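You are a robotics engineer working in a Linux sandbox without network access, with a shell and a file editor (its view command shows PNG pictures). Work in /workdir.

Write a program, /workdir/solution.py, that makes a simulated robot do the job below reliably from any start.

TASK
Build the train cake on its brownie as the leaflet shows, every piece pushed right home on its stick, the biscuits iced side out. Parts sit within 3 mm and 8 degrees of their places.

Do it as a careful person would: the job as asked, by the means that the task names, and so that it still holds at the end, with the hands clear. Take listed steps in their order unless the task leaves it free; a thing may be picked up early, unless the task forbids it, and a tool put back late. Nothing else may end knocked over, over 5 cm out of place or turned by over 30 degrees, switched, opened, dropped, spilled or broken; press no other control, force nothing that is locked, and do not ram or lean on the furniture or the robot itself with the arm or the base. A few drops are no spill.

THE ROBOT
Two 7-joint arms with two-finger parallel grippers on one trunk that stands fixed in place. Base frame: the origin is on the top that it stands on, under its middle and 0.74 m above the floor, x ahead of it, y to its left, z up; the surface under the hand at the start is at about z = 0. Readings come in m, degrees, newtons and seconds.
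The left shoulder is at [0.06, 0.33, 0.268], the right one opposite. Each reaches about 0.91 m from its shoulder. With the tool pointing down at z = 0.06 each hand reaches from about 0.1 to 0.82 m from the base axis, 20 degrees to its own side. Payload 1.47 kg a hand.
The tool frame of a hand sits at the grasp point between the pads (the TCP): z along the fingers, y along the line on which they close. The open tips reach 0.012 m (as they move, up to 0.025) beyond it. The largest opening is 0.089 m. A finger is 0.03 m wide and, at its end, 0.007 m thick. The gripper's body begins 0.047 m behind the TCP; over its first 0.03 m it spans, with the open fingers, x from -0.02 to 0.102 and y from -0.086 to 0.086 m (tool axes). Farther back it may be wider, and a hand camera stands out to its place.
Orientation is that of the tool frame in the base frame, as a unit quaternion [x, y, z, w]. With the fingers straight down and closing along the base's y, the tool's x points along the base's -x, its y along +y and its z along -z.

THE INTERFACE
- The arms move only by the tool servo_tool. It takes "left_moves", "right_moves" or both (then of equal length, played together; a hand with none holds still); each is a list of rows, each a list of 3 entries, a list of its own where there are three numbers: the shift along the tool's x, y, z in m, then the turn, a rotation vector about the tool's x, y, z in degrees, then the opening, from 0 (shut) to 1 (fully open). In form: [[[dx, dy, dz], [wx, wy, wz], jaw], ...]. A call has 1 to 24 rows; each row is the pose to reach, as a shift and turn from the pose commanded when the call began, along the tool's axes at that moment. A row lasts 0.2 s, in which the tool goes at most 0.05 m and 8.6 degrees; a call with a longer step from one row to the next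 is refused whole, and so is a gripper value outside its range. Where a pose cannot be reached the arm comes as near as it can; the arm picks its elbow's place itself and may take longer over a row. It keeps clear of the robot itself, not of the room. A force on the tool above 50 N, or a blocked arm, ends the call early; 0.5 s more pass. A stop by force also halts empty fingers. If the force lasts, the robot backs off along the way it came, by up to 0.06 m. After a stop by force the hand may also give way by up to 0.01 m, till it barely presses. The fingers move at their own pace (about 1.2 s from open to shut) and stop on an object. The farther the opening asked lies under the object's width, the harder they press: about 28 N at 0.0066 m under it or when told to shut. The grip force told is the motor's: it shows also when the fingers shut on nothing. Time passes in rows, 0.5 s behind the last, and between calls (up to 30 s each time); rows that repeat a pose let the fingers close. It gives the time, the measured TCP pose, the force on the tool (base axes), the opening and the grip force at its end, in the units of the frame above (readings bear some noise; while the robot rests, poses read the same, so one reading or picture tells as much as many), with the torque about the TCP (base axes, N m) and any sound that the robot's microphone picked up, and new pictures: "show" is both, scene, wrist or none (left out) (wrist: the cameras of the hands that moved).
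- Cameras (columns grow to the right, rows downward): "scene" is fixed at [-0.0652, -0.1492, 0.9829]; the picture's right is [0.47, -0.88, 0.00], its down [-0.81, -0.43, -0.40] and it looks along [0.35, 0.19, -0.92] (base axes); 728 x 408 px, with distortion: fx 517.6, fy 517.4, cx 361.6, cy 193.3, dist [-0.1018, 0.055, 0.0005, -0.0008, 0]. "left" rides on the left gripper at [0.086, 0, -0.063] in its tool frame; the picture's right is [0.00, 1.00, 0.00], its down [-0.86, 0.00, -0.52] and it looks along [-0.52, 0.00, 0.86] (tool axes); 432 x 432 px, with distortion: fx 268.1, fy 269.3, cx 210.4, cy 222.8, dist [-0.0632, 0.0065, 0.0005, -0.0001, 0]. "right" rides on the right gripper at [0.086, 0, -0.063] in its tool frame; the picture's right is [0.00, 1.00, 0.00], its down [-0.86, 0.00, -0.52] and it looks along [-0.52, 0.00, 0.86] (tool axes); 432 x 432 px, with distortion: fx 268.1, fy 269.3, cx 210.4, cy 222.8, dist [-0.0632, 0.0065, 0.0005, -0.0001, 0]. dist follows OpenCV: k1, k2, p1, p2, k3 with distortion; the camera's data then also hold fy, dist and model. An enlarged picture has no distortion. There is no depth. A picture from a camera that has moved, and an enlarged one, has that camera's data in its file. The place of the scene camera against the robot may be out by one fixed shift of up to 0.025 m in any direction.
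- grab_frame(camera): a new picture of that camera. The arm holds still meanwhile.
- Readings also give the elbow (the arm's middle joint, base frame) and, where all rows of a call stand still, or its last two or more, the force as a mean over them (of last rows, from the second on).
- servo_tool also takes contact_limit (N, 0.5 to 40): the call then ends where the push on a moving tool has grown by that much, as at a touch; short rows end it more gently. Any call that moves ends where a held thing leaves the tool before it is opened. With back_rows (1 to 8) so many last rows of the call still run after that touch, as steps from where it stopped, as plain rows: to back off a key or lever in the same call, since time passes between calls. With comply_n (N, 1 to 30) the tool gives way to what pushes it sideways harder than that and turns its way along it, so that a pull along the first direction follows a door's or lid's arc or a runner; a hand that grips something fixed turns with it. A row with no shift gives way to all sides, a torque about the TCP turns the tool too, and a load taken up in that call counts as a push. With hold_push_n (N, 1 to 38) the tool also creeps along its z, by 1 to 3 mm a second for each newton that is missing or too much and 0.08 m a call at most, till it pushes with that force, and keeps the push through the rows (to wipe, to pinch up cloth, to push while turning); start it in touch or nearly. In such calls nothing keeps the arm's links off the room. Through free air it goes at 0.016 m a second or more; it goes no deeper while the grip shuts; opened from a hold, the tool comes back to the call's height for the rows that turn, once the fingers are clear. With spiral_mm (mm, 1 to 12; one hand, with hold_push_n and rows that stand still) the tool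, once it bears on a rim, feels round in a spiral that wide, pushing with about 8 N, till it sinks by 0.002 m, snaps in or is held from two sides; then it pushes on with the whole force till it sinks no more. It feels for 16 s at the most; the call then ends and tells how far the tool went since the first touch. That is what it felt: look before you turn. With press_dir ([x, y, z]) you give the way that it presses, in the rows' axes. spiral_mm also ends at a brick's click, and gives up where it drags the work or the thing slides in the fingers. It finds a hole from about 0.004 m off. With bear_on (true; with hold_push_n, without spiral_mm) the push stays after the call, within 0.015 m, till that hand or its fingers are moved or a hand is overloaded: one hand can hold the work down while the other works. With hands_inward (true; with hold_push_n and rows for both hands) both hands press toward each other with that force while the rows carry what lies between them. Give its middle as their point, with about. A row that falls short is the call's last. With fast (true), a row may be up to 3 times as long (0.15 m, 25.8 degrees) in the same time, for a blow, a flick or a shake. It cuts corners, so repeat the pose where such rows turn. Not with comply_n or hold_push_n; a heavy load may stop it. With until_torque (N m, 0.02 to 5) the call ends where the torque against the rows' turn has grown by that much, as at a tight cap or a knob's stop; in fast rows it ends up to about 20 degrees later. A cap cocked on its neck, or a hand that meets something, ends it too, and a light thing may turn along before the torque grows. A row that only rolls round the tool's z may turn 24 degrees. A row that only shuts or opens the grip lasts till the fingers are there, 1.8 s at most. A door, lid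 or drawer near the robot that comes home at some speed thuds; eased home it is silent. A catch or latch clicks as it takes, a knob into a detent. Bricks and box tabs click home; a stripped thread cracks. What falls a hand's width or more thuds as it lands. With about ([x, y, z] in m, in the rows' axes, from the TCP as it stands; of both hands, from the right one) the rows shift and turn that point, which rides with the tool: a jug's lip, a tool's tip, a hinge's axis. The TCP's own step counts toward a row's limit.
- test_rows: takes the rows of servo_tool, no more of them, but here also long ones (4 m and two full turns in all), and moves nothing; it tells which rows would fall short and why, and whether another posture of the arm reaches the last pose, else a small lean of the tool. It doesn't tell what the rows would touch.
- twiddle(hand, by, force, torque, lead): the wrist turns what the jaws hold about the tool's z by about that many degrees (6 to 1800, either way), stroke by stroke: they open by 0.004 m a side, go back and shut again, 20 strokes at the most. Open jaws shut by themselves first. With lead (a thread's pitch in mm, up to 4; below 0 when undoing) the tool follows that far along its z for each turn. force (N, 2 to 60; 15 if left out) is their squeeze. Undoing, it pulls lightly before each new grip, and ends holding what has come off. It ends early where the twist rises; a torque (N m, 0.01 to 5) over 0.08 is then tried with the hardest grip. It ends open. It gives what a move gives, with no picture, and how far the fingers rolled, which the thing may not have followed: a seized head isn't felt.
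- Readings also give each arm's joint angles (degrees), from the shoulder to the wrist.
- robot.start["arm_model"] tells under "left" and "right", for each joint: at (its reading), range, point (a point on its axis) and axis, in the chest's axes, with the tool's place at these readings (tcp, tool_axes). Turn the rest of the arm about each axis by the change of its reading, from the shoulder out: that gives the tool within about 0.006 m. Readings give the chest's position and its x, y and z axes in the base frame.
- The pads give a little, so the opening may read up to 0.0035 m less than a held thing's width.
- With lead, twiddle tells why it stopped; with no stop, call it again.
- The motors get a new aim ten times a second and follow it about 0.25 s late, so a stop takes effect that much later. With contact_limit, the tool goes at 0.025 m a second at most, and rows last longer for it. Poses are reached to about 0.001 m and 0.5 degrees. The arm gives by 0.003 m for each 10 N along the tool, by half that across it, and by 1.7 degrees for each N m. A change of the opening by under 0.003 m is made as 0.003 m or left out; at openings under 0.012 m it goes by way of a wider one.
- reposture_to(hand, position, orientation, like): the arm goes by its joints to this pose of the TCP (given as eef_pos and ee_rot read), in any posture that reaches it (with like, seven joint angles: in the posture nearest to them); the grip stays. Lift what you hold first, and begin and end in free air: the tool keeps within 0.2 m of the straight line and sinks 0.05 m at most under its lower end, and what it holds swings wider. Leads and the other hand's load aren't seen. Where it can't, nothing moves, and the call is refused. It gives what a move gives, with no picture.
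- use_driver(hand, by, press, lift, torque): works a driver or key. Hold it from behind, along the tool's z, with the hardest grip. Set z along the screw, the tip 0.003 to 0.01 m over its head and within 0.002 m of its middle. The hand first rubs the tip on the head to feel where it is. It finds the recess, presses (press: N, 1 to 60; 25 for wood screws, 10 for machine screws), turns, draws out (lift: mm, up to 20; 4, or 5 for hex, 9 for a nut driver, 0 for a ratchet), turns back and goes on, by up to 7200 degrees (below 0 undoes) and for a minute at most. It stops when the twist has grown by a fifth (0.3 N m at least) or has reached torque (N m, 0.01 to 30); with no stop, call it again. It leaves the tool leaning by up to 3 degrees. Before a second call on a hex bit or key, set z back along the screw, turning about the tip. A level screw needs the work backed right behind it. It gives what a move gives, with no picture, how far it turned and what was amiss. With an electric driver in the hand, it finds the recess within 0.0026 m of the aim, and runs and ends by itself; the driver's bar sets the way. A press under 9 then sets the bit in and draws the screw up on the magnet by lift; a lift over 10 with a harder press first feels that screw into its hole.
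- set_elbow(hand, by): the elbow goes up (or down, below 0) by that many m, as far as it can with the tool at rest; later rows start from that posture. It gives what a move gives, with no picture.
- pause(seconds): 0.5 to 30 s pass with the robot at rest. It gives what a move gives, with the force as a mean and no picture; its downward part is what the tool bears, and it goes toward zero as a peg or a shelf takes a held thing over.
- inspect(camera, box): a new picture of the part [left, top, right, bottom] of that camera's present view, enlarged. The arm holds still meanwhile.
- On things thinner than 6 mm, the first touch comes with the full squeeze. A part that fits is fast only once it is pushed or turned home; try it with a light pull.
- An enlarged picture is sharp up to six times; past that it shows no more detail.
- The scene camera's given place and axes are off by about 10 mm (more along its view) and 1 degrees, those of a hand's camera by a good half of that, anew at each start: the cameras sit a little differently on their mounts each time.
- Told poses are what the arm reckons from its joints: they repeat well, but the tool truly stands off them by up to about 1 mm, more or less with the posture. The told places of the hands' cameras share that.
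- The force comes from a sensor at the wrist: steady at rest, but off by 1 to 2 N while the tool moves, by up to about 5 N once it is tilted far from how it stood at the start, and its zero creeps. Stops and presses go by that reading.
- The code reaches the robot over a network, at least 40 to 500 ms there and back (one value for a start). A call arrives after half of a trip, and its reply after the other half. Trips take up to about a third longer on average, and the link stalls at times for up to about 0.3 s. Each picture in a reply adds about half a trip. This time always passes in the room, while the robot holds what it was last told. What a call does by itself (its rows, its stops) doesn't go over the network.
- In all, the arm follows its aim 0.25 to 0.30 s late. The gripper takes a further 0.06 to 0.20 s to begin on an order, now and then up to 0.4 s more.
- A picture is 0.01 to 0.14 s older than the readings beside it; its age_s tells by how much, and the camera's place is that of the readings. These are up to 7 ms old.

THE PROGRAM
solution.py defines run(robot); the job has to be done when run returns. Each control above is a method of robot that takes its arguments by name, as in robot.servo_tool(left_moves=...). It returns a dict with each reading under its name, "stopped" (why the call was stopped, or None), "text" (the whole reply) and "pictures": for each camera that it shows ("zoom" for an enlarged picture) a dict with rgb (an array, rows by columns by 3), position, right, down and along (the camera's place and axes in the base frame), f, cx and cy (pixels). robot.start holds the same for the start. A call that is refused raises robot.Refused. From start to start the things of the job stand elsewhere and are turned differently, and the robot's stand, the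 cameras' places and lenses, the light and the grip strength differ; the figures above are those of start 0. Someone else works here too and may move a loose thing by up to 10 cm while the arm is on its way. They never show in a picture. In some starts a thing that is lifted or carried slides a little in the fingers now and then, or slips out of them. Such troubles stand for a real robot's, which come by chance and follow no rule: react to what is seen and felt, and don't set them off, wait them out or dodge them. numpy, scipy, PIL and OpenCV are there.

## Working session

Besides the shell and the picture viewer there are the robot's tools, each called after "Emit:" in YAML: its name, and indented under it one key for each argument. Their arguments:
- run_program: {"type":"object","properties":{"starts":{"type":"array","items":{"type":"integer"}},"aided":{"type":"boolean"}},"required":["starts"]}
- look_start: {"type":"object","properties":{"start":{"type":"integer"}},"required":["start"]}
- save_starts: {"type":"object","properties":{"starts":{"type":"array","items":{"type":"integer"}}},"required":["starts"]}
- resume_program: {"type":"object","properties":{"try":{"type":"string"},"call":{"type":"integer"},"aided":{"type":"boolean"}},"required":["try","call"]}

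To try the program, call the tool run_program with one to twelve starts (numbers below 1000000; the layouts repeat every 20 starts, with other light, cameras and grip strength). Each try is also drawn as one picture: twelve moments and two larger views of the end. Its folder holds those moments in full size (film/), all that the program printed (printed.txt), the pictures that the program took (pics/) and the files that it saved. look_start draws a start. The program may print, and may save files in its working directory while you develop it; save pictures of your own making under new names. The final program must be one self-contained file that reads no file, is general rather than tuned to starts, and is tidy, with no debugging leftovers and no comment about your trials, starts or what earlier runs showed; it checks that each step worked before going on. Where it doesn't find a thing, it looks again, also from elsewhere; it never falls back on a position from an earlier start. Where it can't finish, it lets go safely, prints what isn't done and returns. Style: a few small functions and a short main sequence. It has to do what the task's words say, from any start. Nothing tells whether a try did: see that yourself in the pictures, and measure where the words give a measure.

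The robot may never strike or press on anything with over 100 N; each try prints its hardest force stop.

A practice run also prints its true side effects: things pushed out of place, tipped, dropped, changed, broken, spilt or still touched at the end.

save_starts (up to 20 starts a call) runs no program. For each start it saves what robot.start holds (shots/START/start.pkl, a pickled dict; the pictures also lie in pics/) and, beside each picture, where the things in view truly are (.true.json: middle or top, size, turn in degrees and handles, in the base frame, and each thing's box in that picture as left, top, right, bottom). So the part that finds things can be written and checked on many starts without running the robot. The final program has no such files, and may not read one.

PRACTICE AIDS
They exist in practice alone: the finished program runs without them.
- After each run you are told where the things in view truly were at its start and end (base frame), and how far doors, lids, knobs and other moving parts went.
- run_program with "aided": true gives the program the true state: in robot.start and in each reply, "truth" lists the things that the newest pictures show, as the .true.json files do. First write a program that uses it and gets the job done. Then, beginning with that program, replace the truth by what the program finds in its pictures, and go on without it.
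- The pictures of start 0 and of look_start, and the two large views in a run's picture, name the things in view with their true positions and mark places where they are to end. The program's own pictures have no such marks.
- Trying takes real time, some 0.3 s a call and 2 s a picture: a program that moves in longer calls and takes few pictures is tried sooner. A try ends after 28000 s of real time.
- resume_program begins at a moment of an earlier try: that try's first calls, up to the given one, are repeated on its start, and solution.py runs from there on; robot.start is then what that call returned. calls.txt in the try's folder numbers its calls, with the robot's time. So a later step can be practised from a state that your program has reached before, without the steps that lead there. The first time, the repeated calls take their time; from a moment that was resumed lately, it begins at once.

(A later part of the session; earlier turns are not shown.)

Emit:
run_program:
  starts: [121,122,123,124,125,126,127,128,132,133,136,140]

```text
start 121: the program ran to its end; ended at 698 s after 437 calls; force stops 0; side effects: none; picture: runs/061_start121/film.png
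truly, at the start (base frame, m): brownie chassis middle [0.313, -0.066, 0.069], turned -90.0 degrees; small biscuit wheel middle [0.267, 0.082, 0.037], turned -83.0 degrees; large biscuit wheel middle [0.258, 0.166, 0.043], turned -83.0 degrees; ring sweet middle [0.249, 0.246, 0.035], turned -83.0 degrees; small biscuit wheel middle [0.245, -0.23, 0.037], turned -90.0 degrees; large biscuit wheel middle [0.245, -0.315, 0.043], turned -90.0 degrees; ring sweet middle [0.245, -0.395, 0.035], turned -90.0 degrees; swiss roll boiler middle [0.382, 0.102, 0.033], turned 150.0 degrees; chocolate biscuit middle [0.32, -0.395, 0.04], turned -90.0 degrees; cake cab middle [0.311, -0.203, 0.042], turned 61.0 degrees; chocolate roof middle [0.438, -0.268, 0.019], turned 67.0 degrees; wafer funnel middle [0.357, 0.229, 0.019], turned -117.0 degrees; gumdrop dome middle [0.292, -0.27, 0.028], turned -39.0 degrees; train cake leaflet middle [0.598, 0.017, 0.133], turned -88.0 degrees; second train cake board middle [0.325, -0.315, 0.016], turned -90.0 degrees; first train cake board middle [0.337, 0.175, 0.016], turned -83.0 degrees
truly, at the end (base frame, m): brownie chassis middle [0.313, -0.066, 0.069], turned -90.0 degrees; small biscuit wheel middle [0.267, 0.082, 0.037], turned -83.0 degrees; large biscuit wheel middle [0.258, 0.166, 0.043], turned -83.0 degrees; ring sweet middle [0.249, 0.246, 0.035], turned -83.0 degrees; small biscuit wheel middle [0.245, -0.23, 0.037], turned -90.0 degrees; large biscuit wheel middle [0.245, -0.315, 0.043], turned -90.0 degrees; ring sweet middle [0.245, -0.395, 0.035], turned -90.0 degrees; swiss roll boiler middle [0.382, 0.102, 0.033], turned 150.0 degrees; chocolate biscuit middle [0.32, -0.395, 0.04], turned -90.0 degrees;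 cake cab middle [0.311, -0.204, 0.042], turned 61.0 degrees; chocolate roof middle [0.438, -0.268, 0.019], turned 67.0 degrees; wafer funnel middle [0.357, 0.229, 0.019], turned -117.0 degrees; gumdrop dome middle [0.292, -0.27, 0.028], turned -39.0 degrees; second train cake board middle [0.325, -0.315, 0.016], turned -90.0 degrees; train cake leaflet middle [0.598, 0.017, 0.133], turned -88.0 degrees; first train cake board middle [0.337, 0.175, 0.016], turned -83.0 degrees

start 122: the program ran to its end; ended at 661 s after 483 calls; force stops 0; side effects: none; picture: runs/061_start122/film.png
truly, at the start (base frame, m): brownie chassis middle [0.304, -0.028, 0.069], turned -88.0 degrees; small biscuit wheel middle [0.245, 0.13, 0.037], turned -90.0 degrees; large biscuit wheel middle [0.245, 0.215, 0.043], turned -90.0 degrees; ring sweet middle [0.245, 0.295, 0.035], turned -90.0 degrees; small biscuit wheel middle [0.245, -0.18, 0.037], turned -90.0 degrees; large biscuit wheel middle [0.245, -0.265, 0.043], turned -90.0 degrees; ring sweet middle [0.245, -0.345, 0.035], turned -90.0 degrees; swiss roll boiler middle [0.433, 0.141, 0.033], turned 83.0 degrees; chocolate biscuit middle [0.32, -0.345, 0.04], turned -90.0 degrees; cake cab middle [0.328, -0.163, 0.042], turned 100.0 degrees; chocolate roof middle [0.424, -0.193, 0.019], turned 36.0 degrees; wafer funnel middle [0.317, 0.319, 0.019], turned -14.0 degrees; gumdrop dome middle [0.302, -0.29, 0.028], turned 112.0 degrees; train cake leaflet middle [0.605, -0.025, 0.133], turned -90.0 degrees; second train cake board middle [0.325, -0.265, 0.016], turned -90.0 degrees; first train cake board middle [0.325, 0.215, 0.016], turned -90.0 degrees
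truly, at the end (base frame, m): brownie chassis middle [0.304, -0.028, 0.069], turned -88.0 degrees; small biscuit wheel middle [0.245, 0.13, 0.037], turned -90.0 degrees; large biscuit wheel middle [0.245, 0.215, 0.043], turned -90.0 degrees; ring sweet middle [0.245, 0.295, 0.035], turned -90.0 degrees; small biscuit wheel middle [0.244, -0.18, 0.037], turned -90.0 degrees; large biscuit wheel middle [0.245, -0.265, 0.043], turned -90.0 degrees; ring sweet middle [0.245, -0.345, 0.035], turned -90.0 degrees; swiss roll boiler middle [0.433, 0.141, 0.033], turned 83.0 degrees; chocolate biscuit middle [0.32, -0.345, 0.04], turned -90.0 degrees; cake cab middle [0.328, -0.162, 0.042], turned 100.0 degrees; chocolate roof middle [0.424, -0.193, 0.019], turned 36.0 degrees; wafer funnel middle [0.317, 0.319, 0.019], turned -14.0 degrees; gumdrop dome middle [0.302, -0.29, 0.028], turned 113.0 degrees; second train cake board middle [0.325, -0.265, 0.016], turned -90.0 degrees; train cake leaflet middle [0.605, -0.025, 0.133], turned -90.0 degrees; first train cake board middle [0.325, 0.215, 0.016], turned -90.0 degrees

start 123: the program ran to its end; ended at 655 s after 497 calls; force stops 0; side effects: none; picture: runs/061_start123/film.png
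truly, at the start (base frame, m): brownie chassis middle [0.235, 0.028, 0.069], turned 96.0 degrees; small biscuit wheel middle [0.245, 0.18, 0.037], turned -90.0 degrees; large biscuit wheel middle [0.245, 0.265, 0.043], turned -90.0 degrees; ring sweet middle [0.245, 0.345, 0.035], turned -90.0 degrees; small biscuit wheel middle [0.248, -0.15, 0.037], turned -85.0 degrees; large biscuit wheel middle [0.255, -0.235, 0.043], turned -85.0 degrees; ring sweet middle [0.261, -0.315, 0.035], turned -85.0 degrees; swiss roll boiler middle [0.34, 0.162, 0.033], turned -93.0 degrees; chocolate biscuit middle [0.336, -0.309, 0.04], turned -85.0 degrees; cake cab middle [0.339, -0.116, 0.042], turned 77.0 degrees; chocolate roof middle [0.354, -0.232, 0.019], turned 24.0 degrees; wafer funnel middle [0.295, 0.304, 0.019], turned 40.0 degrees; gumdrop dome middle [0.432, -0.275, 0.028], turned -1.0 degrees; second train cake board middle [0.335, -0.229, 0.016], turned -85.0 degrees; train cake leaflet middle [0.601, 0.039, 0.133], turned -92.0 degrees; first train cake board middle [0.325, 0.265, 0.016], turned -90.0 degrees
truly, at the end (base frame, m): brownie chassis middle [0.235, 0.028, 0.069], turned 96.0 degrees; small biscuit wheel middle [0.245, 0.18, 0.037], turned -90.0 degrees; large biscuit wheel middle [0.245, 0.265, 0.043], turned -90.0 degrees; ring sweet middle [0.245, 0.345, 0.035], turned -90.0 degrees; small biscuit wheel middle [0.248, -0.15, 0.037], turned -85.0 degrees; large biscuit wheel middle [0.255, -0.235, 0.043], turned -85.0 degrees; ring sweet middle [0.261, -0.315, 0.035], turned -85.0 degrees; swiss roll boiler middle [0.34, 0.162, 0.033], turned -93.0 degrees; chocolate biscuit middle [0.336, -0.309, 0.04], turned -85.0 degrees; cake cab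 middle [0.34, -0.114, 0.042], turned 77.0 degrees; chocolate roof middle [0.354, -0.232, 0.019], turned 25.0 degrees; wafer funnel middle [0.295, 0.304, 0.019], turned 40.0 degrees; gumdrop dome middle [0.432, -0.275, 0.028], turned -1.0 degrees; second train cake board middle [0.334, -0.229, 0.016], turned -85.0 degrees; train cake leaflet middle [0.601, 0.039, 0.133], turned -92.0 degrees; first train cake board middle [0.325, 0.265, 0.016], turned -90.0 degrees

start 124: the program ran to its end; ended at 705 s after 387 calls; force stops 0; side effects: none; picture: runs/061_start124/film.png
truly, at the start (base frame, m): brownie chassis middle [0.304, -0.015, 0.069], turned -89.0 degrees; small biscuit wheel middle [0.251, 0.134, 0.037], turned -74.0 degrees; large biscuit wheel middle [0.227, 0.216, 0.043], turned -74.0 degrees; ring sweet middle [0.205, 0.293, 0.035], turned -74.0 degrees; small biscuit wheel middle [0.24, -0.177, 0.037], turned -91.0 degrees; large biscuit wheel middle [0.239, -0.262, 0.043], turned -91.0 degrees; ring sweet middle [0.238, -0.342, 0.035], turned -91.0 degrees; swiss roll boiler middle [0.403, 0.246, 0.033], turned 10.0 degrees; chocolate biscuit middle [0.313, -0.343, 0.04], turned -91.0 degrees; cake cab middle [0.344, -0.156, 0.042], turned -37.0 degrees; chocolate roof middle [0.414, -0.277, 0.019], turned 102.0 degrees; wafer funnel middle [0.346, 0.17, 0.019], turned -107.0 degrees; gumdrop dome middle [0.323, -0.29, 0.028], turned 79.0 degrees; train cake leaflet middle [0.587, -0.074, 0.133], turned -92.0 degrees; second train cake board middle [0.319, -0.263, 0.016], turned -91.0 degrees; first train cake board middle [0.304, 0.238, 0.016], turned -74.0 degrees
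truly, at the end (base frame, m): brownie chassis middle [0.304, -0.015, 0.069], turned -89.0 degrees; small biscuit wheel middle [0.251, 0.134, 0.037], turned -74.0 degrees; large biscuit wheel middle [0.227, 0.216, 0.043], turned -74.0 degrees; ring sweet middle [0.205, 0.293, 0.035], turned -74.0 degrees; small biscuit wheel middle [0.239, -0.177, 0.037], turned -91.0 degrees; large biscuit wheel middle [0.238, -0.262, 0.043], turned -91.0 degrees; ring sweet middle [0.237, -0.343, 0.035], turned -91.0 degrees; swiss roll boiler middle [0.403, 0.246, 0.033], turned 10.0 degrees; chocolate biscuit middle [0.312, -0.343, 0.04], turned -91.0 degrees; cake cab middle [0.346, -0.158, 0.042], turned -37.0 degrees; chocolate roof middle [0.414, -0.278, 0.019], turned 102.0 degrees; wafer funnel middle [0.346, 0.17, 0.019], turned -107.0 degrees; gumdrop dome middle [0.323, -0.29, 0.028], turned 79.0 degrees; second train cake board middle [0.318, -0.263, 0.016], turned -91.0 degrees; train cake leaflet middle [0.587, -0.074, 0.133], turned -92.0 degrees; first train cake board middle [0.304, 0.238, 0.016], turned -74.0 degrees

start 125: the program ran to its end; ended at 728 s after 471 calls; force stops 0; side effects: none; picture: runs/061_start125/film.png
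truly, at the start (base frame, m): brownie chassis middle [0.321, -0.004, 0.069], turned -91.0 degrees; small biscuit wheel middle [0.254, 0.136, 0.037], turned -84.0 degrees; large biscuit wheel middle [0.245, 0.22, 0.043], turned -84.0 degrees; ring sweet middle [0.236, 0.3, 0.035], turned -84.0 degrees; small biscuit wheel middle [0.245, -0.18, 0.037], turned -90.0 degrees; large biscuit wheel middle [0.245, -0.265, 0.043], turned -90.0 degrees; ring sweet middle [0.245, -0.345, 0.035], turned -90.0 degrees; swiss roll boiler middle [0.297, 0.236, 0.033], turned 14.0 degrees; chocolate biscuit middle [0.32, -0.345, 0.04], turned -90.0 degrees; cake cab middle [0.328, -0.184, 0.042], turned 116.0 degrees; chocolate roof middle [0.439, -0.151, 0.019], turned -167.0 degrees; wafer funnel middle [0.351, 0.138, 0.019], turned 66.0 degrees; gumdrop dome middle [0.507, -0.358, 0.011], turned 114.0 degrees; train cake leaflet middle [0.605, -0.025, 0.133], turned -90.0 degrees; second train cake board middle [0.325, -0.265, 0.016], turned -90.0 degrees; first train cake board middle [0.324, 0.229, 0.016], turned -84.0 degrees
truly, at the end (base frame, m): brownie chassis middle [0.321, -0.004, 0.069], turned -91.0 degrees; small biscuit wheel middle [0.254, 0.136, 0.037], turned -84.0 degrees; large biscuit wheel middle [0.245, 0.22, 0.043], turned -84.0 degrees; ring sweet middle [0.236, 0.3, 0.035], turned -84.0 degrees; small biscuit wheel middle [0.245, -0.18, 0.037], turned -90.0 degrees; large biscuit wheel middle [0.245, -0.265, 0.043], turned -90.0 degrees; ring sweet middle [0.245, -0.345, 0.035], turned -90.0 degrees; swiss roll boiler middle [0.297, 0.236, 0.033], turned 14.0 degrees; chocolate biscuit middle [0.32, -0.345, 0.04], turned -90.0 degrees; cake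 cab middle [0.327, -0.184, 0.042], turned 116.0 degrees; chocolate roof middle [0.439, -0.151, 0.019], turned -167.0 degrees; wafer funnel middle [0.351, 0.138, 0.019], turned 66.0 degrees; gumdrop dome middle [0.507, -0.358, 0.011], turned 114.0 degrees; second train cake board middle [0.325, -0.265, 0.016], turned -90.0 degrees; train cake leaflet middle [0.605, -0.025, 0.133], turned -90.0 degrees; first train cake board middle [0.324, 0.229, 0.016], turned -84.0 degrees

start 126: the program ran to its end; ended at 670 s after 413 calls; force stops 0; side effects: none; picture: runs/061_start126/film.png
truly, at the start (base frame, m): brownie chassis middle [0.253, 0.021, 0.069], turned -88.0 degrees; small biscuit wheel middle [0.194, 0.178, 0.037], turned -94.0 degrees; large biscuit wheel middle [0.2, 0.262, 0.043], turned -94.0 degrees; ring sweet middle [0.206, 0.342, 0.035], turned -94.0 degrees; small biscuit wheel middle [0.195, -0.13, 0.037], turned -90.0 degrees; large biscuit wheel middle [0.195, -0.215, 0.043], turned -90.0 degrees; ring sweet middle [0.195, -0.295, 0.035], turned -90.0 degrees; swiss roll boiler middle [0.382, 0.185, 0.033], turned -155.0 degrees; chocolate biscuit middle [0.27, -0.295, 0.04], turned -90.0 degrees; cake cab middle [0.285, -0.11, 0.042], turned 162.0 degrees; chocolate roof middle [0.371, -0.232, 0.019], turned 100.0 degrees; wafer funnel middle [0.409, 0.314, 0.017], turned -123.0 degrees; gumdrop dome middle [0.386, -0.112, 0.028], turned -11.0 degrees; train cake leaflet middle [0.547, 0.033, 0.133], turned -90.0 degrees; second train cake board middle [0.275, -0.215, 0.016], turned -90.0 degrees; first train cake board middle [0.28, 0.257, 0.016], turned -94.0 degrees
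truly, at the end (base frame, m): brownie chassis middle [0.253, 0.021, 0.069], turned -88.0 degrees; small biscuit wheel middle [0.194, 0.178, 0.037], turned -94.0 degrees; large biscuit wheel middle [0.2, 0.262, 0.043], turned -94.0 degrees; ring sweet middle [0.206, 0.342, 0.035], turned -94.0 degrees; small biscuit wheel middle [0.195, -0.13, 0.037], turned -90.0 degrees; large biscuit wheel middle [0.195, -0.215, 0.043], turned -90.0 degrees; ring sweet middle [0.195, -0.295, 0.035], turned -90.0 degrees; swiss roll boiler middle [0.382, 0.185, 0.033], turned -155.0 degrees; chocolate biscuit middle [0.27, -0.295, 0.04], turned -90.0 degrees; cake cab middle [0.287, -0.111, 0.042], turned 161.0 degrees; chocolate roof middle [0.371, -0.232, 0.019], turned 100.0 degrees; wafer funnel middle [0.409, 0.314, 0.017], turned -123.0 degrees; gumdrop dome middle [0.386, -0.112, 0.028], turned -11.0 degrees; second train cake board middle [0.275, -0.215, 0.016], turned -90.0 degrees; train cake leaflet middle [0.547, 0.033, 0.133], turned -90.0 degrees; first train cake board middle [0.28, 0.257, 0.016], turned -94.0 degrees

start 127: the program ran to its end; ended at 691 s after 507 calls; force stops 0; side effects: none; picture: runs/061_start127/film.png
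truly, at the start (base frame, m): brownie chassis middle [0.318, 0.064, 0.069], turned -91.0 degrees; small biscuit wheel middle [0.231, 0.234, 0.037], turned -92.0 degrees; large biscuit wheel middle [0.233, 0.319, 0.043], turned -92.0 degrees; ring sweet middle [0.236, 0.399, 0.035], turned -92.0 degrees; small biscuit wheel middle [0.247, -0.098, 0.037], turned -90.0 degrees; large biscuit wheel middle [0.248, -0.183, 0.043], turned -90.0 degrees; ring sweet middle [0.248, -0.263, 0.035], turned -90.0 degrees; swiss roll boiler middle [0.389, 0.266, 0.033], turned -22.0 degrees; chocolate biscuit middle [0.323, -0.262, 0.04], turned -90.0 degrees; cake cab middle [0.313, -0.186, 0.042], turned -59.0 degrees; chocolate roof middle [0.311, -0.072, 0.019], turned 97.0 degrees; wafer funnel middle [0.469, 0.454, 0.03], turned 165.0 degrees; gumdrop dome middle [0.424, -0.225, 0.028], turned 129.0 degrees; train cake leaflet middle [0.593, 0.092, 0.133], turned -88.0 degrees; second train cake board middle [0.328, -0.182, 0.016], turned -90.0 degrees; first train cake board middle [0.313, 0.317, 0.016], turned -92.0 degrees
truly, at the end (base frame, m): brownie chassis middle [0.318, 0.064, 0.069], turned -91.0 degrees; small biscuit wheel middle [0.231, 0.234, 0.037], turned -92.0 degrees; large biscuit wheel middle [0.233, 0.319, 0.043], turned -92.0 degrees; ring sweet middle [0.236, 0.399, 0.035], turned -92.0 degrees; small biscuit wheel middle [0.247, -0.098, 0.037], turned -90.0 degrees; large biscuit wheel middle [0.248, -0.183, 0.043], turned -90.0 degrees; ring sweet middle [0.248, -0.263, 0.035], turned -90.0 degrees; swiss roll boiler middle [0.389, 0.266, 0.033], turned -22.0 degrees; chocolate biscuit middle [0.323, -0.263, 0.04], turned -90.0 degrees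; cake cab middle [0.311, -0.186, 0.042], turned -60.0 degrees; chocolate roof middle [0.311, -0.073, 0.019], turned 97.0 degrees; wafer funnel middle [0.469, 0.454, 0.03], turned 165.0 degrees; gumdrop dome middle [0.424, -0.225, 0.028], turned 129.0 degrees; second train cake board middle [0.328, -0.182, 0.016], turned -90.0 degrees; train cake leaflet middle [0.593, 0.092, 0.133], turned -88.0 degrees

start 128: the program ran to its end; ended at 655 s after 396 calls; force stops 0; side effects: none; picture: runs/061_start128/film.png
truly, at the start (base frame, m): brownie chassis middle [0.256, -0.084, 0.069], turned -91.0 degrees; large biscuit wheel middle [0.181, 0.16, 0.043], turned -87.0 degrees; small biscuit wheel middle [0.208, -0.234, 0.037], turned -94.0 degrees; large biscuit wheel middle [0.202, -0.319, 0.043], turned -94.0 degrees; swiss roll boiler middle [0.311, 0.065, 0.033], turned 85.0 degrees; chocolate biscuit middle [0.272, -0.404, 0.04], turned -94.0 degrees; cake cab middle [0.303, -0.229, 0.042], turned -119.0 degrees; chocolate roof middle [0.347, -0.334, 0.019], turned -4.0 degrees; wafer funnel middle [0.294, 0.213, 0.019], turned 97.0 degrees; gumdrop dome middle [0.351, -0.415, 0.032], turned -94.0 degrees; train cake leaflet middle [0.534, -0.082, 0.133], turned -91.0 degrees; first train cake board middle [0.261, 0.165, 0.016], turned -87.0 degrees; second train cake board middle [0.282, -0.325, 0.016], turned -94.0 degrees
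truly, at the end (base frame, m): brownie chassis middle [0.256, -0.084, 0.069], turned -91.0 degrees; small biscuit wheel middle [0.186, 0.076, 0.037], turned -87.0 degrees; large biscuit wheel middle [0.181, 0.16, 0.043], turned -87.0 degrees; ring sweet middle [0.176, 0.24, 0.035], turned -87.0 degrees; small biscuit wheel middle [0.208, -0.234, 0.037], turned -94.0 degrees; large biscuit wheel middle [0.202, -0.319, 0.043], turned -94.0 degrees; ring sweet middle [0.197, -0.399, 0.035], turned -94.0 degrees; swiss roll boiler middle [0.311, 0.065, 0.033], turned 85.0 degrees; chocolate biscuit middle [0.272, -0.404, 0.04], turned -94.0 degrees; cake cab middle [0.303, -0.231, 0.042], turned -119.0 degrees; chocolate roof middle [0.347, -0.334, 0.019], turned -4.0 degrees; wafer funnel middle [0.294, 0.213, 0.019], turned 97.0 degrees; gumdrop dome middle [0.351, -0.414, 0.032], turned -94.0 degrees; second train cake board middle [0.282, -0.325, 0.016], turned -94.0 degrees; train cake leaflet middle [0.534, -0.082, 0.133], turned -91.0 degrees; first train cake board middle [0.261, 0.165, 0.016], turned -87.0 degrees

start 132: the program ran to its end; ended at 629 s after 446 calls; force stops 0; side effects: none; picture: runs/061_start132/film.png
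truly, at the start (base frame, m): brownie chassis middle [0.276, -0.077, 0.069], turned -102.0 degrees; small biscuit wheel middle [0.195, 0.08, 0.037], turned -90.0 degrees; large biscuit wheel middle [0.195, 0.165, 0.043], turned -90.0 degrees; ring sweet middle [0.195, 0.245, 0.035], turned -90.0 degrees; small biscuit wheel middle [0.197, -0.245, 0.037], turned -91.0 degrees; large biscuit wheel middle [0.196, -0.33, 0.043], turned -91.0 degrees; ring sweet middle [0.195, -0.41, 0.035], turned -91.0 degrees; swiss roll boiler middle [0.378, 0.09, 0.033], turned 98.0 degrees; chocolate biscuit middle [0.27, -0.411, 0.04], turned -91.0 degrees; cake cab middle [0.337, -0.252, 0.042], turned -91.0 degrees; chocolate roof middle [0.381, -0.349, 0.019], turned -3.0 degrees; wafer funnel middle [0.27, 0.148, 0.019], turned 28.0 degrees; gumdrop dome middle [0.27, -0.255, 0.028], turned 173.0 degrees; train cake leaflet middle [0.555, -0.075, 0.133], turned -90.0 degrees; second train cake board middle [0.276, -0.331, 0.016], turned -91.0 degrees; first train cake board middle [0.275, 0.165, 0.016], turned -90.0 degrees
truly, at the end (base frame, m): brownie chassis middle [0.276, -0.077, 0.069], turned -102.0 degrees; small biscuit wheel middle [0.195, 0.08, 0.037], turned -90.0 degrees; large biscuit wheel middle [0.195, 0.165, 0.043], turned -90.0 degrees; ring sweet middle [0.195, 0.245, 0.035], turned -90.0 degrees; small biscuit wheel middle [0.178, -0.24, 0.037], turned -87.0 degrees; large biscuit wheel middle [0.182, -0.325, 0.044], turned -87.0 degrees; ring sweet middle [0.186, -0.404, 0.035], turned -89.0 degrees; swiss roll boiler middle [0.378, 0.09, 0.033], turned 98.0 degrees; chocolate biscuit middle [0.261, -0.4, 0.041], turned -88.0 degrees; cake cab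 middle [0.337, -0.269, 0.042], turned -90.0 degrees; chocolate roof middle [0.368, -0.335, 0.019], turned 1.0 degrees; wafer funnel middle [0.27, 0.148, 0.019], turned 28.0 degrees; gumdrop dome middle [0.259, -0.25, 0.02], turned -111.0 degrees; second train cake board middle [0.261, -0.321, 0.016], turned -87.0 degrees; train cake leaflet middle [0.555, -0.075, 0.133], turned -90.0 degrees; first train cake board middle [0.275, 0.165, 0.016], turned -90.0 degrees

start 133: the program ran to its end; ended at 684 s after 468 calls; force stops 0; side effects: none; picture: runs/061_start133/film.png
truly, at the start (base frame, m): brownie chassis middle [0.262, 0.024, 0.069], turned -92.0 degrees; small biscuit wheel middle [0.184, 0.183, 0.037], turned -93.0 degrees; large biscuit wheel middle [0.188, 0.268, 0.043], turned -93.0 degrees; ring sweet middle [0.191, 0.348, 0.035], turned -93.0 degrees; small biscuit wheel middle [0.207, -0.14, 0.037], turned -86.0 degrees; large biscuit wheel middle [0.212, -0.225, 0.043], turned -86.0 degrees; ring sweet middle [0.217, -0.305, 0.035], turned -86.0 degrees; swiss roll boiler middle [0.292, 0.254, 0.033], turned 91.0 degrees; chocolate biscuit middle [0.292, -0.3, 0.04], turned -86.0 degrees; cake cab middle [0.27, -0.232, 0.042], turned 81.0 degrees; chocolate roof middle [0.345, -0.188, 0.019], turned 102.0 degrees; wafer funnel middle [0.396, 0.35, 0.013], turned -102.0 degrees; gumdrop dome middle [0.328, -0.289, 0.028], turned -10.0 degrees; train cake leaflet middle [0.536, 0.04, 0.133], turned -90.0 degrees; second train cake board middle [0.292, -0.22, 0.016], turned -86.0 degrees; first train cake board middle [0.268, 0.264, 0.016], turned -93.0 degrees
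truly, at the end (base frame, m): brownie chassis middle [0.262, 0.024, 0.069], turned -92.0 degrees; small biscuit wheel middle [0.184, 0.183, 0.037], turned -93.0 degrees; large biscuit wheel middle [0.188, 0.268, 0.043], turned -93.0 degrees; ring sweet middle [0.191, 0.348, 0.035], turned -93.0 degrees; small biscuit wheel middle [0.207, -0.14, 0.037], turned -86.0 degrees; large biscuit wheel middle [0.212, -0.225, 0.043], turned -86.0 degrees; ring sweet middle [0.217, -0.305, 0.035], turned -86.0 degrees; swiss roll boiler middle [0.292, 0.254, 0.033], turned 91.0 degrees; chocolate biscuit middle [0.292, -0.3, 0.04], turned -86.0 degrees; cake cab middle [0.269, -0.232, 0.042], turned 80.0 degrees; chocolate roof middle [0.345, -0.188, 0.019], turned 102.0 degrees; wafer funnel middle [0.396, 0.35, 0.013], turned -102.0 degrees; gumdrop dome middle [0.328, -0.289, 0.028], turned -10.0 degrees; second train cake board middle [0.292, -0.22, 0.016], turned -86.0 degrees; train cake leaflet middle [0.536, 0.04, 0.133], turned -90.0 degrees

start 136: the program ran to its end; ended at 662 s after 448 calls; force stops 0; side effects: none; picture: runs/061_start136/film.png
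truly, at the start (base frame, m): brownie chassis middle [0.271, -0.018, 0.069], turned -86.0 degrees; small biscuit wheel middle [0.209, 0.131, 0.037], turned -85.0 degrees; large biscuit wheel middle [0.202, 0.215, 0.043], turned -85.0 degrees; ring sweet middle [0.195, 0.295, 0.035], turned -85.0 degrees; small biscuit wheel middle [0.202, -0.177, 0.037], turned -96.0 degrees; large biscuit wheel middle [0.193, -0.262, 0.043], turned -96.0 degrees; ring sweet middle [0.184, -0.341, 0.035], turned -96.0 degrees; swiss roll boiler middle [0.367, 0.144, 0.033], turned -9.0 degrees; chocolate biscuit middle [0.259, -0.349, 0.04], turned -96.0 degrees; cake cab middle [0.351, -0.171, 0.042], turned 79.0 degrees; chocolate roof middle [0.337, -0.283, 0.019], turned -6.0 degrees; wafer funnel middle [0.289, 0.239, 0.019], turned -115.0 degrees; gumdrop dome middle [0.264, -0.196, 0.028], turned -62.0 degrees; train cake leaflet middle [0.532, -0.041, 0.133], turned -94.0 degrees; first train cake board middle [0.282, 0.222, 0.016], turned -85.0 degrees; second train cake board middle [0.272, -0.27, 0.016], turned -96.0 degrees
truly, at the end (base frame, m): brownie chassis middle [0.271, -0.018, 0.069], turned -86.0 degrees; small biscuit wheel middle [0.209, 0.131, 0.037], turned -85.0 degrees; large biscuit wheel middle [0.202, 0.215, 0.043], turned -85.0 degrees; ring sweet middle [0.195, 0.295, 0.035], turned -85.0 degrees; small biscuit wheel middle [0.202, -0.178, 0.037], turned -96.0 degrees; large biscuit wheel middle [0.193, -0.262, 0.043], turned -96.0 degrees; ring sweet middle [0.184, -0.342, 0.035], turned -96.0 degrees; swiss roll boiler middle [0.367, 0.144, 0.033], turned -9.0 degrees; chocolate biscuit middle [0.258, -0.35, 0.04], turned -96.0 degrees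; cake cab middle [0.349, -0.174, 0.042], turned 80.0 degrees; chocolate roof middle [0.336, -0.283, 0.019], turned -6.0 degrees; wafer funnel middle [0.289, 0.239, 0.019], turned -115.0 degrees; gumdrop dome middle [0.263, -0.196, 0.028], turned -62.0 degrees; second train cake board middle [0.272, -0.271, 0.016], turned -96.0 degrees; train cake leaflet middle [0.532, -0.041, 0.133], turned -94.0 degrees; first train cake board middle [0.282, 0.222, 0.016], turned -85.0 degrees

start 140: the program ran to its end; ended at 654 s after 463 calls; force stops 0; side effects: none; picture: runs/061_start140/film.png
truly, at the start (base frame, m): brownie chassis middle [0.253, 0.019, 0.069], turned -89.0 degrees; small biscuit wheel middle [0.208, 0.186, 0.037], turned -94.0 degrees; large biscuit wheel middle [0.214, 0.27, 0.043], turned -94.0 degrees; ring sweet middle [0.219, 0.35, 0.035], turned -94.0 degrees; small biscuit wheel middle [0.195, -0.133, 0.037], turned -92.0 degrees; large biscuit wheel middle [0.192, -0.218, 0.043], turned -92.0 degrees; swiss roll boiler middle [0.277, 0.355, 0.033], turned -10.0 degrees; chocolate biscuit middle [0.264, -0.301, 0.04], turned -92.0 degrees; cake cab middle [0.313, -0.115, 0.042], turned 125.0 degrees; chocolate roof middle [0.377, -0.226, 0.019], turned 58.0 degrees; wafer funnel middle [0.26, 0.228, 0.019], turned 11.0 degrees; gumdrop dome middle [0.375, -0.309, 0.028], turned 13.0 degrees; train cake leaflet middle [0.539, -0.007, 0.133], turned -90.0 degrees; second train cake board middle [0.272, -0.221, 0.016], turned -92.0 degrees; first train cake board middle [0.293, 0.265, 0.016], turned -94.0 degrees
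truly, at the end (base frame, m): brownie chassis middle [0.253, 0.019, 0.069], turned -89.0 degrees; small biscuit wheel middle [0.208, 0.186, 0.037], turned -94.0 degrees; large biscuit wheel middle [0.214, 0.27, 0.043], turned -94.0 degrees; ring sweet middle [0.219, 0.35, 0.035], turned -94.0 degrees; small biscuit wheel middle [0.195, -0.133, 0.037], turned -92.0 degrees; large biscuit wheel middle [0.192, -0.218, 0.043], turned -92.0 degrees; ring sweet middle [0.189, -0.298, 0.035], turned -92.0 degrees; swiss roll boiler middle [0.277, 0.355, 0.033], turned -10.0 degrees; chocolate biscuit middle [0.264, -0.301, 0.04], turned -92.0 degrees; cake cab middle [0.314, -0.116, 0.042], turned 125.0 degrees; chocolate roof middle [0.377, -0.226, 0.019], turned 58.0 degrees; wafer funnel middle [0.26, 0.228, 0.019], turned 11.0 degrees; gumdrop dome middle [0.375, -0.309, 0.028], turned 13.0 degrees; second train cake board middle [0.272, -0.221, 0.016], turned -92.0 degrees; train cake leaflet middle [0.539, -0.007, 0.133], turned -90.0 degrees; first train cake board middle [0.293, 0.265, 0.016], turned -94.0 degrees
```

```bash
cd /workdir; cat > t55.py <<'E'
import glob,sys,collections
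import numpy as np
d=collections.defaultdict(list)
for f in sorted(glob.glob('runs/%s_start*/log.txt'%sys.argv[1])):
    for l in open(f):
        w=l.split()
        if len(w)>2 and w[1]=='EXP' and w[2][0].isdigit():
            r=np.array([[float(x) for x in p.split('/')] for p in w[5:]]);d[float(w[2])].append((f[5:-8],r))
for k in sorted(d):
    R=d[k];hunt=[(n,r) for n,r in R if np.ptp(r[:,0])>1.2]
    g=np.array([r[-2:,1].mean() for _,r in R]);mx=np.array([r[:,1].max() for _,r in R])
    print(k,len(R),'hunt',len(hunt),'force',np.percentile(g,[0,10,50,90,100]).round(1),'peak>6',(mx>6).sum(),'>8',(mx>8).sum())
    for n,r in R:
        if r[:,1].max()>6 or (np.ptp(r[:,0])>1.2 and k<6): print('    ',n,' '.join('%.1f/%.1f'%tuple(x) for x in r))
E
python t55.py 061; grep -c EXP runs/061*/log.txt; tail -22 runs/061_start132/log.txt | cut -c1-180
```

```text
4.2 335 hunt 22 force [0.2 1.1 1.5 2.  5.8] peak>6 12 >8 11
     061_start122 42.5/0.0 48.7/2.1 48.5/1.5
     061_start122 51.6/0.1 48.5/1.3 48.5/1.8
     061_start122 46.1/12.7 48.5/1.4 48.5/0.9
     061_start122 41.5/8.8 48.5/0.6 48.0/1.3
     061_start122 41.5/0.1 48.7/1.6 48.7/0.7
     061_start122 48.5/1.0 42.0/0.1 48.5/1.2
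     061_start123 47.5/8.2 48.0/1.0 48.5/1.4
     061_start124 42.3/10.6 48.4/1.8 48.1/1.2
     061_start124 48.1/6.6 48.1/0.9 48.1/1.3
     061_start125 46.4/11.1 48.3/1.6 48.3/1.3
     061_start125 46.0/2.8 48.1/2.6 49.1/2.2
     061_start125 44.1/13.8 48.1/1.0 48.3/1.5
     061_start127 51.3/0.0 48.4/0.0 48.8/1.5
     061_start127 45.1/0.0 48.4/2.0 48.4/1.7
     061_start127 44.9/14.6 48.8/0.8 48.8/1.9
     061_start127 42.0/10.4 48.0/1.2 48.0/1.0
     061_start128 44.4/14.7 47.9/2.1 47.9/1.5
     061_start128 45.6/0.1 48.8/1.4 48.8/1.2
     061_start132 55.1/0.3 48.1/0.7 48.1/0.7
     061_start133 46.4/0.1 48.3/1.0 48.1/1.2
     061_start133 48.3/0.1 42.1/10.1 48.1/1.4
     061_start133 50.5/0.5 48.3/0.1 48.9/0.4
     061_start133 49.1/1.5 50.0/0.1 48.3/1.5
     061_start140 42.9/12.7 48.4/0.6 48.4/1.7
4.9 170 hunt 15 force [0.6 1.2 1.7 2.8 8.7] peak>6 9 >8 9
     061_start122 48.0/1.8 43.2/15.7 48.0/1.7
     061_start122 48.0/1.3 48.0/0.0 45.6/10.9
     061_start123 47.5/1.4 50.4/4.3 47.5/1.6
     061_start123 42.0/12.1 48.7/1.6 42.7/0.0
     061_start123 46.3/9.0 46.3/5.0 47.5/2.0
     061_start125 44.3/0.0 47.7/1.1 47.7/1.7
     061_start126 45.2/11.8 47.1/1.5 47.1/1.1
     061_start127 47.5/1.3 48.8/3.9 47.5/1.1
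     061_start127 41.6/0.1 47.3/0.3 47.3/1.1
     061_start128 47.6/0.1 41.1/9.4 47.3/1.5
     061_start128 48.8/4.5 47.3/1.7 47.3/1.8
     061_start128 47.9/2.4 50.8/0.1 47.3/1.5
     061_start133 44.3/14.3 47.3/1.9 47.3/1.7
     061_start133 48.1/1.9 43.2/15.4 45.9/1.0
     061_start140 43.7/15.7 48.1/2.2 48.1/1.9
5.6 189 hunt 7 force [0.8 1.5 1.9 2.7 7.4] peak>6 3 >8 2
     061_start124 43.5/0.2 47.3/1.7 47.3/1.6
     061_start125 48.3/0.5 43.7/0.1 47.3/1.6
     061_start128 44.9/3.2 45.2/12.5 46.4/2.3
     061_start132 48.1/5.0 48.1/0.1 46.4/1.9
     061_start133 42.9/16.8 56.4/0.6 47.3/1.4
     061_start136 47.3/7.9 45.6/3.9 45.6/3.3
     061_start136 50.8/0.1 47.3/2.7 47.3/2.4
6.5 240 hunt 7 force [1.1 1.7 2.4 3.2 5.4] peak>6 1 >8 0
     061_start133 49.7/7.7 46.4/2.4 46.4/2.2
runs/061_start121/log.txt:75
runs/061_start122/log.txt:84
runs/061_start123/log.txt:87
runs/061_start124/log.txt:65
runs/061_start125/log.txt:82
runs/061_start126/log.txt:70
runs/061_start127/log.txt:89
runs/061_start128/log.txt:67
runs/061_start132/log.txt:77
runs/061_start133/log.txt:81
runs/061_start136/log.txt:77
runs/061_start140/log.txt:80
 871 EXP 6.50 right 2.3s 46.4/1.0 45.6/2.6 48.1/5.4
 883 EXP 4.20 right 1.3s 48.3/1.6 48.3/1.0 48.3/0.9
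 896 EXP 6.50 right 1.3s 45.9/2.2 45.9/1.5 45.9/1.5
 907 EXP 4.20 right 1.4s 47.3/1.2 47.3/1.0 47.3/1.3
 918 EXP 4.20 right 1.5s 47.3/0.9 47.3/1.1 47.3/1.0
 928 EXP 4.20 right 1.2s 48.1/1.7 48.1/0.9 48.1/1.6
 940 EXP 4.20 right 1.5s 47.3/0.6 47.3/0.7 47.3/1.0
 951 EXP 4.90 right 1.5s 46.7/1.6 46.7/1.2 46.7/1.2
 962 EXP 4.20 right 1.2s 48.1/0.6 48.1/1.3 48.1/1.0
 974 EXP 4.20 right 1.5s 47.3/1.0 47.3/0.8 47.3/0.5
 986 EXP 6.50 right 1.5s 45.9/2.0 45.9/2.1 45.9/1.9
 996 EXP 4.90 right 1.3s 46.4/1.9 46.4/1.1 46.4/1.1
1008 EXP 6.50 right 1.2s 44.3/3.2 44.3/3.3 44.3/3.3
1020 EXP 4.20 right 1.8s 55.1/0.3 48.1/0.7 48.1/0.7
1031 EXP 6.50 right 1.3s 45.9/1.7 45.9/2.0 45.9/1.4
1041 EXP 4.90 right 1.2s 47.5/1.5 47.5/1.3 47.5/1.2
1052 EXP 6.50 right 2.0s 46.4/1.4 46.4/1.4 46.4/1.2
1063 EXP 4.20 right 1.5s 47.3/1.5 47.3/1.5 47.3/0.7
1073 EXP 4.90 right 1.3s 47.5/1.0 47.5/0.9 47.5/1.3
1083 EXP 4.20 right 1.3s 48.1/0.8 48.1/0.5 48.1/0.9
1093 EXP 4.90 right 1.4s 46.4/1.4 46.4/1.6 46.4/2.1
1103 EXP 4.20 right 1.3s 48.1/1.8 48.1/1.0 48.1/0.9
```

```bash
cd /workdir && ls runs/057_start136 | grep -v jpg; sed -n 387,450p runs/057_start136/log.txt | cut -c1-200; grep -n -i "sound\|crack\|thud\|snap" runs/057_start136/calls.txt | head; sed -n 1,5p runs/057_start136/calls.txt
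```

```text
calls.txt
dumps.pkl
film
film.png
log.txt
pics
printed.txt
solution.py
     (d071)
1496     out 83.40 push 0.00 side [-0.3 -0.2 -0.0] g 1.90 [-0.2 0.8 -0.1]
1498     out 80.40 push 0.10 side [0.1 -0.1 -0.0] g 1.90 [0.6 0.7 -0.1]
1500     out 77.40 push 0.00 side [-0.2 -0.4 -0.0] g 1.30 [0.2 0.6 0.2]
1503     out 74.40 push 0.00 side [-0.5 -0.3 -0.0] g 1.70 [0.1 0.8 0.3]
1507     out 54.40 push 0.20 side [-0.5 -0.2 -0.0] g 1.60 [0.1 0.2 -0.2]
1510     out 34.40 push 0.40 side [-0.3 -0.5 -0.0] g 1.30 [-0.3 -0.3 0.4]
1513     out 14.40 push 0.00 side [0.3 -0.4 -0.0] g 1.80 [-0.4 -0.1 -0.1]
1516     out 6.80 push 3.51 side [-0.9 -0.4 -0.0] g 2.50 [-0.3 0.4 1.4]
1516   felt to 6.80
1521   base 0.76 @[271.4 -19.3 68.8] d<[-0.3 0.0 -0.1] [0.4 0.1 -0.2]> [76.2]
     (d072)
1522   seated cab 0.76 5 <[0.9 -1.6 -6.3] [1.5 -0.4 0.1]>
     (d073)
1522 ===== roof 680.40 830.90
1536       flips 0.77 0.29 0.72
1536   recheck roof 0.77 @[337.2 -282.0 20.5] d<[1.8 0.5 1.8] [0.4 1.0 0.6]>
1536   confirm brownie 0.74 @[268.7 -20.4 69.9] d<[-2.4 -1.8 1.1] [-0.6 -0.3 -0.2]>
1536   confirm roof 0.75 @[335.4 -283.0 18.5] d<[-1.8 -1.1 -1.9] [-0.6 0.1 -0.1]>
1536   confirm gumdrop 0.61 @[261.7 -196.5 29.3] d<[-2.0 -1.6 0.2] [0.5 -0.4 -0.1]>
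1538 plan right 1.33 grasp 0.00 strain [0.1 0.2] crowd [1.0 0.0] checks 44 <[337.2 -282.1 28.9] az 85 lean 1 to -93> <[331.1 -15.6 144.1] az 5 lean 1 to -95>
1545   confirm roof 0.97 @[335.5 -281.5 21.1] d<[-1.6 0.5 0.7] [-0.0 -0.2 -0.1]>
1548   confirm roof 0.99 @[335.3 -282.1 20.2] d<[-1.9 -0.1 -0.3] [-0.1 -0.2 -0.2]>
     (d074)
1558   grip 64.70 69.5/12.7 69.5/13.0 69.5/13.2 69.5/13.2
1562   in hand 0.82 6 @[0.2 -0.9 8.6] d<[-0.0 -0.9 0.0] [-0.0 -0.1 -0.6]> 13.20
     (d075)
1563 plan right 0.24 grasp 0 strain [0.2] crowd [0.0] checks 2 <[331.0 -16.5 144.2] az 4 lean 1 to -87>
1570   confirm brownie 0.75 @[272.3 -18.7 69.2] d<[1.1 -0.4 0.4] [-0.8 -0.1 0.1]>
1572   in hand 0.93 1 @[0.1 -1.0 9.0] d<[-0.0 -0.2 0.5] [0.5 -0.1 0.5]> 13.00
     (d076)
1573   base 0.73 @[272.4 -19.3 69.3] d<[1.1 -0.2 0.5] [-0.2 -0.1 -0.0]> [72.7 72.5]
     (d077)
1577   in hand 0.88 1 @[0.1 -0.9 8.6] d<[-0.0 0.1 -0.4] [0.0 0.1 -0.1]> 12.90
     (d078)
1578   base 0.71 @[272.4 -19.2 69.4] d<[-0.0 -0.0 0.1] [-0.1 -0.0 0.0]> [70.6 71.1]
     (d079)
1582     out 15.50 push 0.60 side [0.1 0.4 0.0] g 12.80 [0.3 -0.2 -0.0]
1583     out 12.50 push 0.40 side [-0.4 0.0 -0.0] g 13.30 [0.2 -0.2 -0.4]
1586     out 9.50 push 0.48 side [0.0 2.1 0.0] g 13.40 [-0.0 0.2 0.2]
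1589     out 6.50 push 2.07 side [0.6 2.6 0.0] g 13.30 [0.3 0.2 0.7]
1592     out 3.00 push 0.79 side [0.2 1.4 0.0] g 13.10 [-0.0 -0.4 -0.2]
1595     out 1.50 push 0.50 side [0.7 0.1 0.0] g 12.60 [0.0 0.2 0.2]
1598     out 0.00 push 0.40 side [0.4 0.1 0.0] g 12.60 [0.1 0.0 0.5]
1602     out -1.50 push 4.11 side [-0.5 -0.9 -0.0] g 13.30 [0.1 0.1 1.1]
1602   felt to -1.50
1607   base 0.85 @[272.6 -19.2 69.4] d<[0.2 -0.4 0.1] [-0.3 0.0 -0.0]> [85.2]
     (d080)
1608   seated roof 0.97 1 <[-0.0 1.1 0.0] [-0.2 -0.2 0.4]>
     (d081)
1608 ===== dome 680.40 897.90
1622       flips 0.60 0.47 0.61
1623       flips 0.48 0.40 0.13
1623       flips 0.59 0.47 0.63
1624   recheck gumdrop 0.60 @[263.3 -194.9 28.1] d<[-0.4 0.0 -1.0] [-1.9 -1.5 -0.1]>
1624   confirm brownie 0.83 @[270.2 -19.4 70.2] d<[-2.2 -0.3 0.8] [-0.1 -0.1 -0.1]>
1624   confirm gumdrop 0.62 @[262.1 -195.9 28.0] d<[-1.3 -1.0 -0.1] [0.1 -0.0 -0.0]>
1631 plan right 6.11 grasp 2.70 strain [0.8 1.3] crowd [0.0 1.3] checks 937 <[262.9 -195.5 58.6] az 47 lean 21 to 47> <[275.0 -16.3 137.3] az 175 lean 22 to 175>
1635   confirm gumdrop 0.95 @[261.1 -195.1 27.2] d<[-2.2 -0.3 -0.9] [-1.4 0.7 0.0]>
1637   confirm gumdrop 1.00 @[261.1 -196.6 26.6] d<[-2.2 -1.7 -1.5] [0.5 -0.4 -0.0]>
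     (d082)
1647   grip 19.00 21.9/6.5 21.9/6.5 21.9/5.9 21.9/6.5
1652   in hand 0.92 1 @[11.0 -1.0 28.1] d<[-0.6 -1.1 -0.4] [-1.7 0.4 0.6]> 5.70
     (d083)
1 5.5 s servo_tool
2 8.8 s servo_tool
3 14.3 s servo_tool
4 15.8 s servo_tool
5 15.9 s grab_frame
```

```bash
cd /workdir && python -c "
import cv2,numpy as np
a=[cv2.resize(cv2.imread('runs/057_start136/d%03d.jpg'%i),(560,560)) for i in (70,73,80)]
b=[cv2.resize(cv2.imread('runs/055_start116/d%03d.jpg'%i),(560,560)) for i in (70,73,80)]
cv2.imwrite('m.png',np.vstack([np.hstack(a),np.hstack(b)]))
"; grep -n -B14 -A2 "seated cab" runs/055_start116/log.txt | head -24 | cut -c1-150; grep -h -B6 "seated cab" runs/05[5-7]_start*/log.txt | grep " out " | awk '{print $3,$5}' | sort -k2 -n | tail -12
```

```text
385-     (d071)
386-1484   base 0.72 @[273.9 -18.4 69.8] d<[0.3 -0.0 -0.0] [-0.0 0.0 0.0]> [71.8 72.0]
387-     (d072)
388-1490     out 83.40 push 0.00 side [-0.1 -0.1 -0.0] g 0.80 [0.2 0.1 0.3]
389-1492     out 80.40 push -0.10 side [-0.1 -0.1 -0.0] g 1.20 [-0.1 -0.0 0.2]
390-1494     out 77.40 push -0.10 side [0.1 -0.1 -0.0] g 1.20 [-0.2 -0.1 -0.5]
391-1496     out 74.40 push 0.00 side [0.1 -0.1 -0.0] g 1.10 [-0.2 0.1 0.3]
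392-1499     out 54.40 push -0.40 side [0.3 -0.3 -0.0] g 1.60 [-0.4 -0.1 -0.3]
393-1506     out 34.40 push 0.10 side [0.4 -0.1 -0.0] g 1.20 [-0.4 0.1 -0.4]
394-1511     out 14.40 push -0.00 side [-1.5 0.3 0.0] g 0.90 [-0.4 -0.1 -0.3]
395-1514     out 6.80 push 1.10 side [-0.3 -0.8 -0.0] g 1.70 [0.2 -0.3 0.4]
396-1514   felt to 6.80
397-1519   base 0.73 @[273.8 -18.5 69.7] d<[-0.2 0.0 -0.0] [0.1 0.0 0.0]> [72.6 73.1]
398-     (d073)
399:1520   seated cab 0.82 5 <[0.3 -2.2 -6.9] [1.4 -0.5 0.1]>
400-     (d074)
401-1520 ===== roof 655.70 800.10
--
549-1912   seated rear right wheel 0.55 5 <[-0.0 0.0 0.2] [0.3 -0.9 -0.0]>
550-     (d105)
551-1913   seated front left wheel 0.61 5 <[-0.2 -0.0 0.4] [0.1 -1.6 0.0]>
552-     (d106)
553-1913   seated rear left wheel 0.62 5 <[0.3 0.1 0.4] [-0.3 -0.4 0.0]>
554-     (d107)
34.40 0.99
6.80 1.10
3.00 1.30
1.50 1.40
3.00 1.60
6.80 1.60
3.00 1.71
1.50 2.21
0.00 2.50
1.50 2.90
0.00 3.11
6.80 3.51
```

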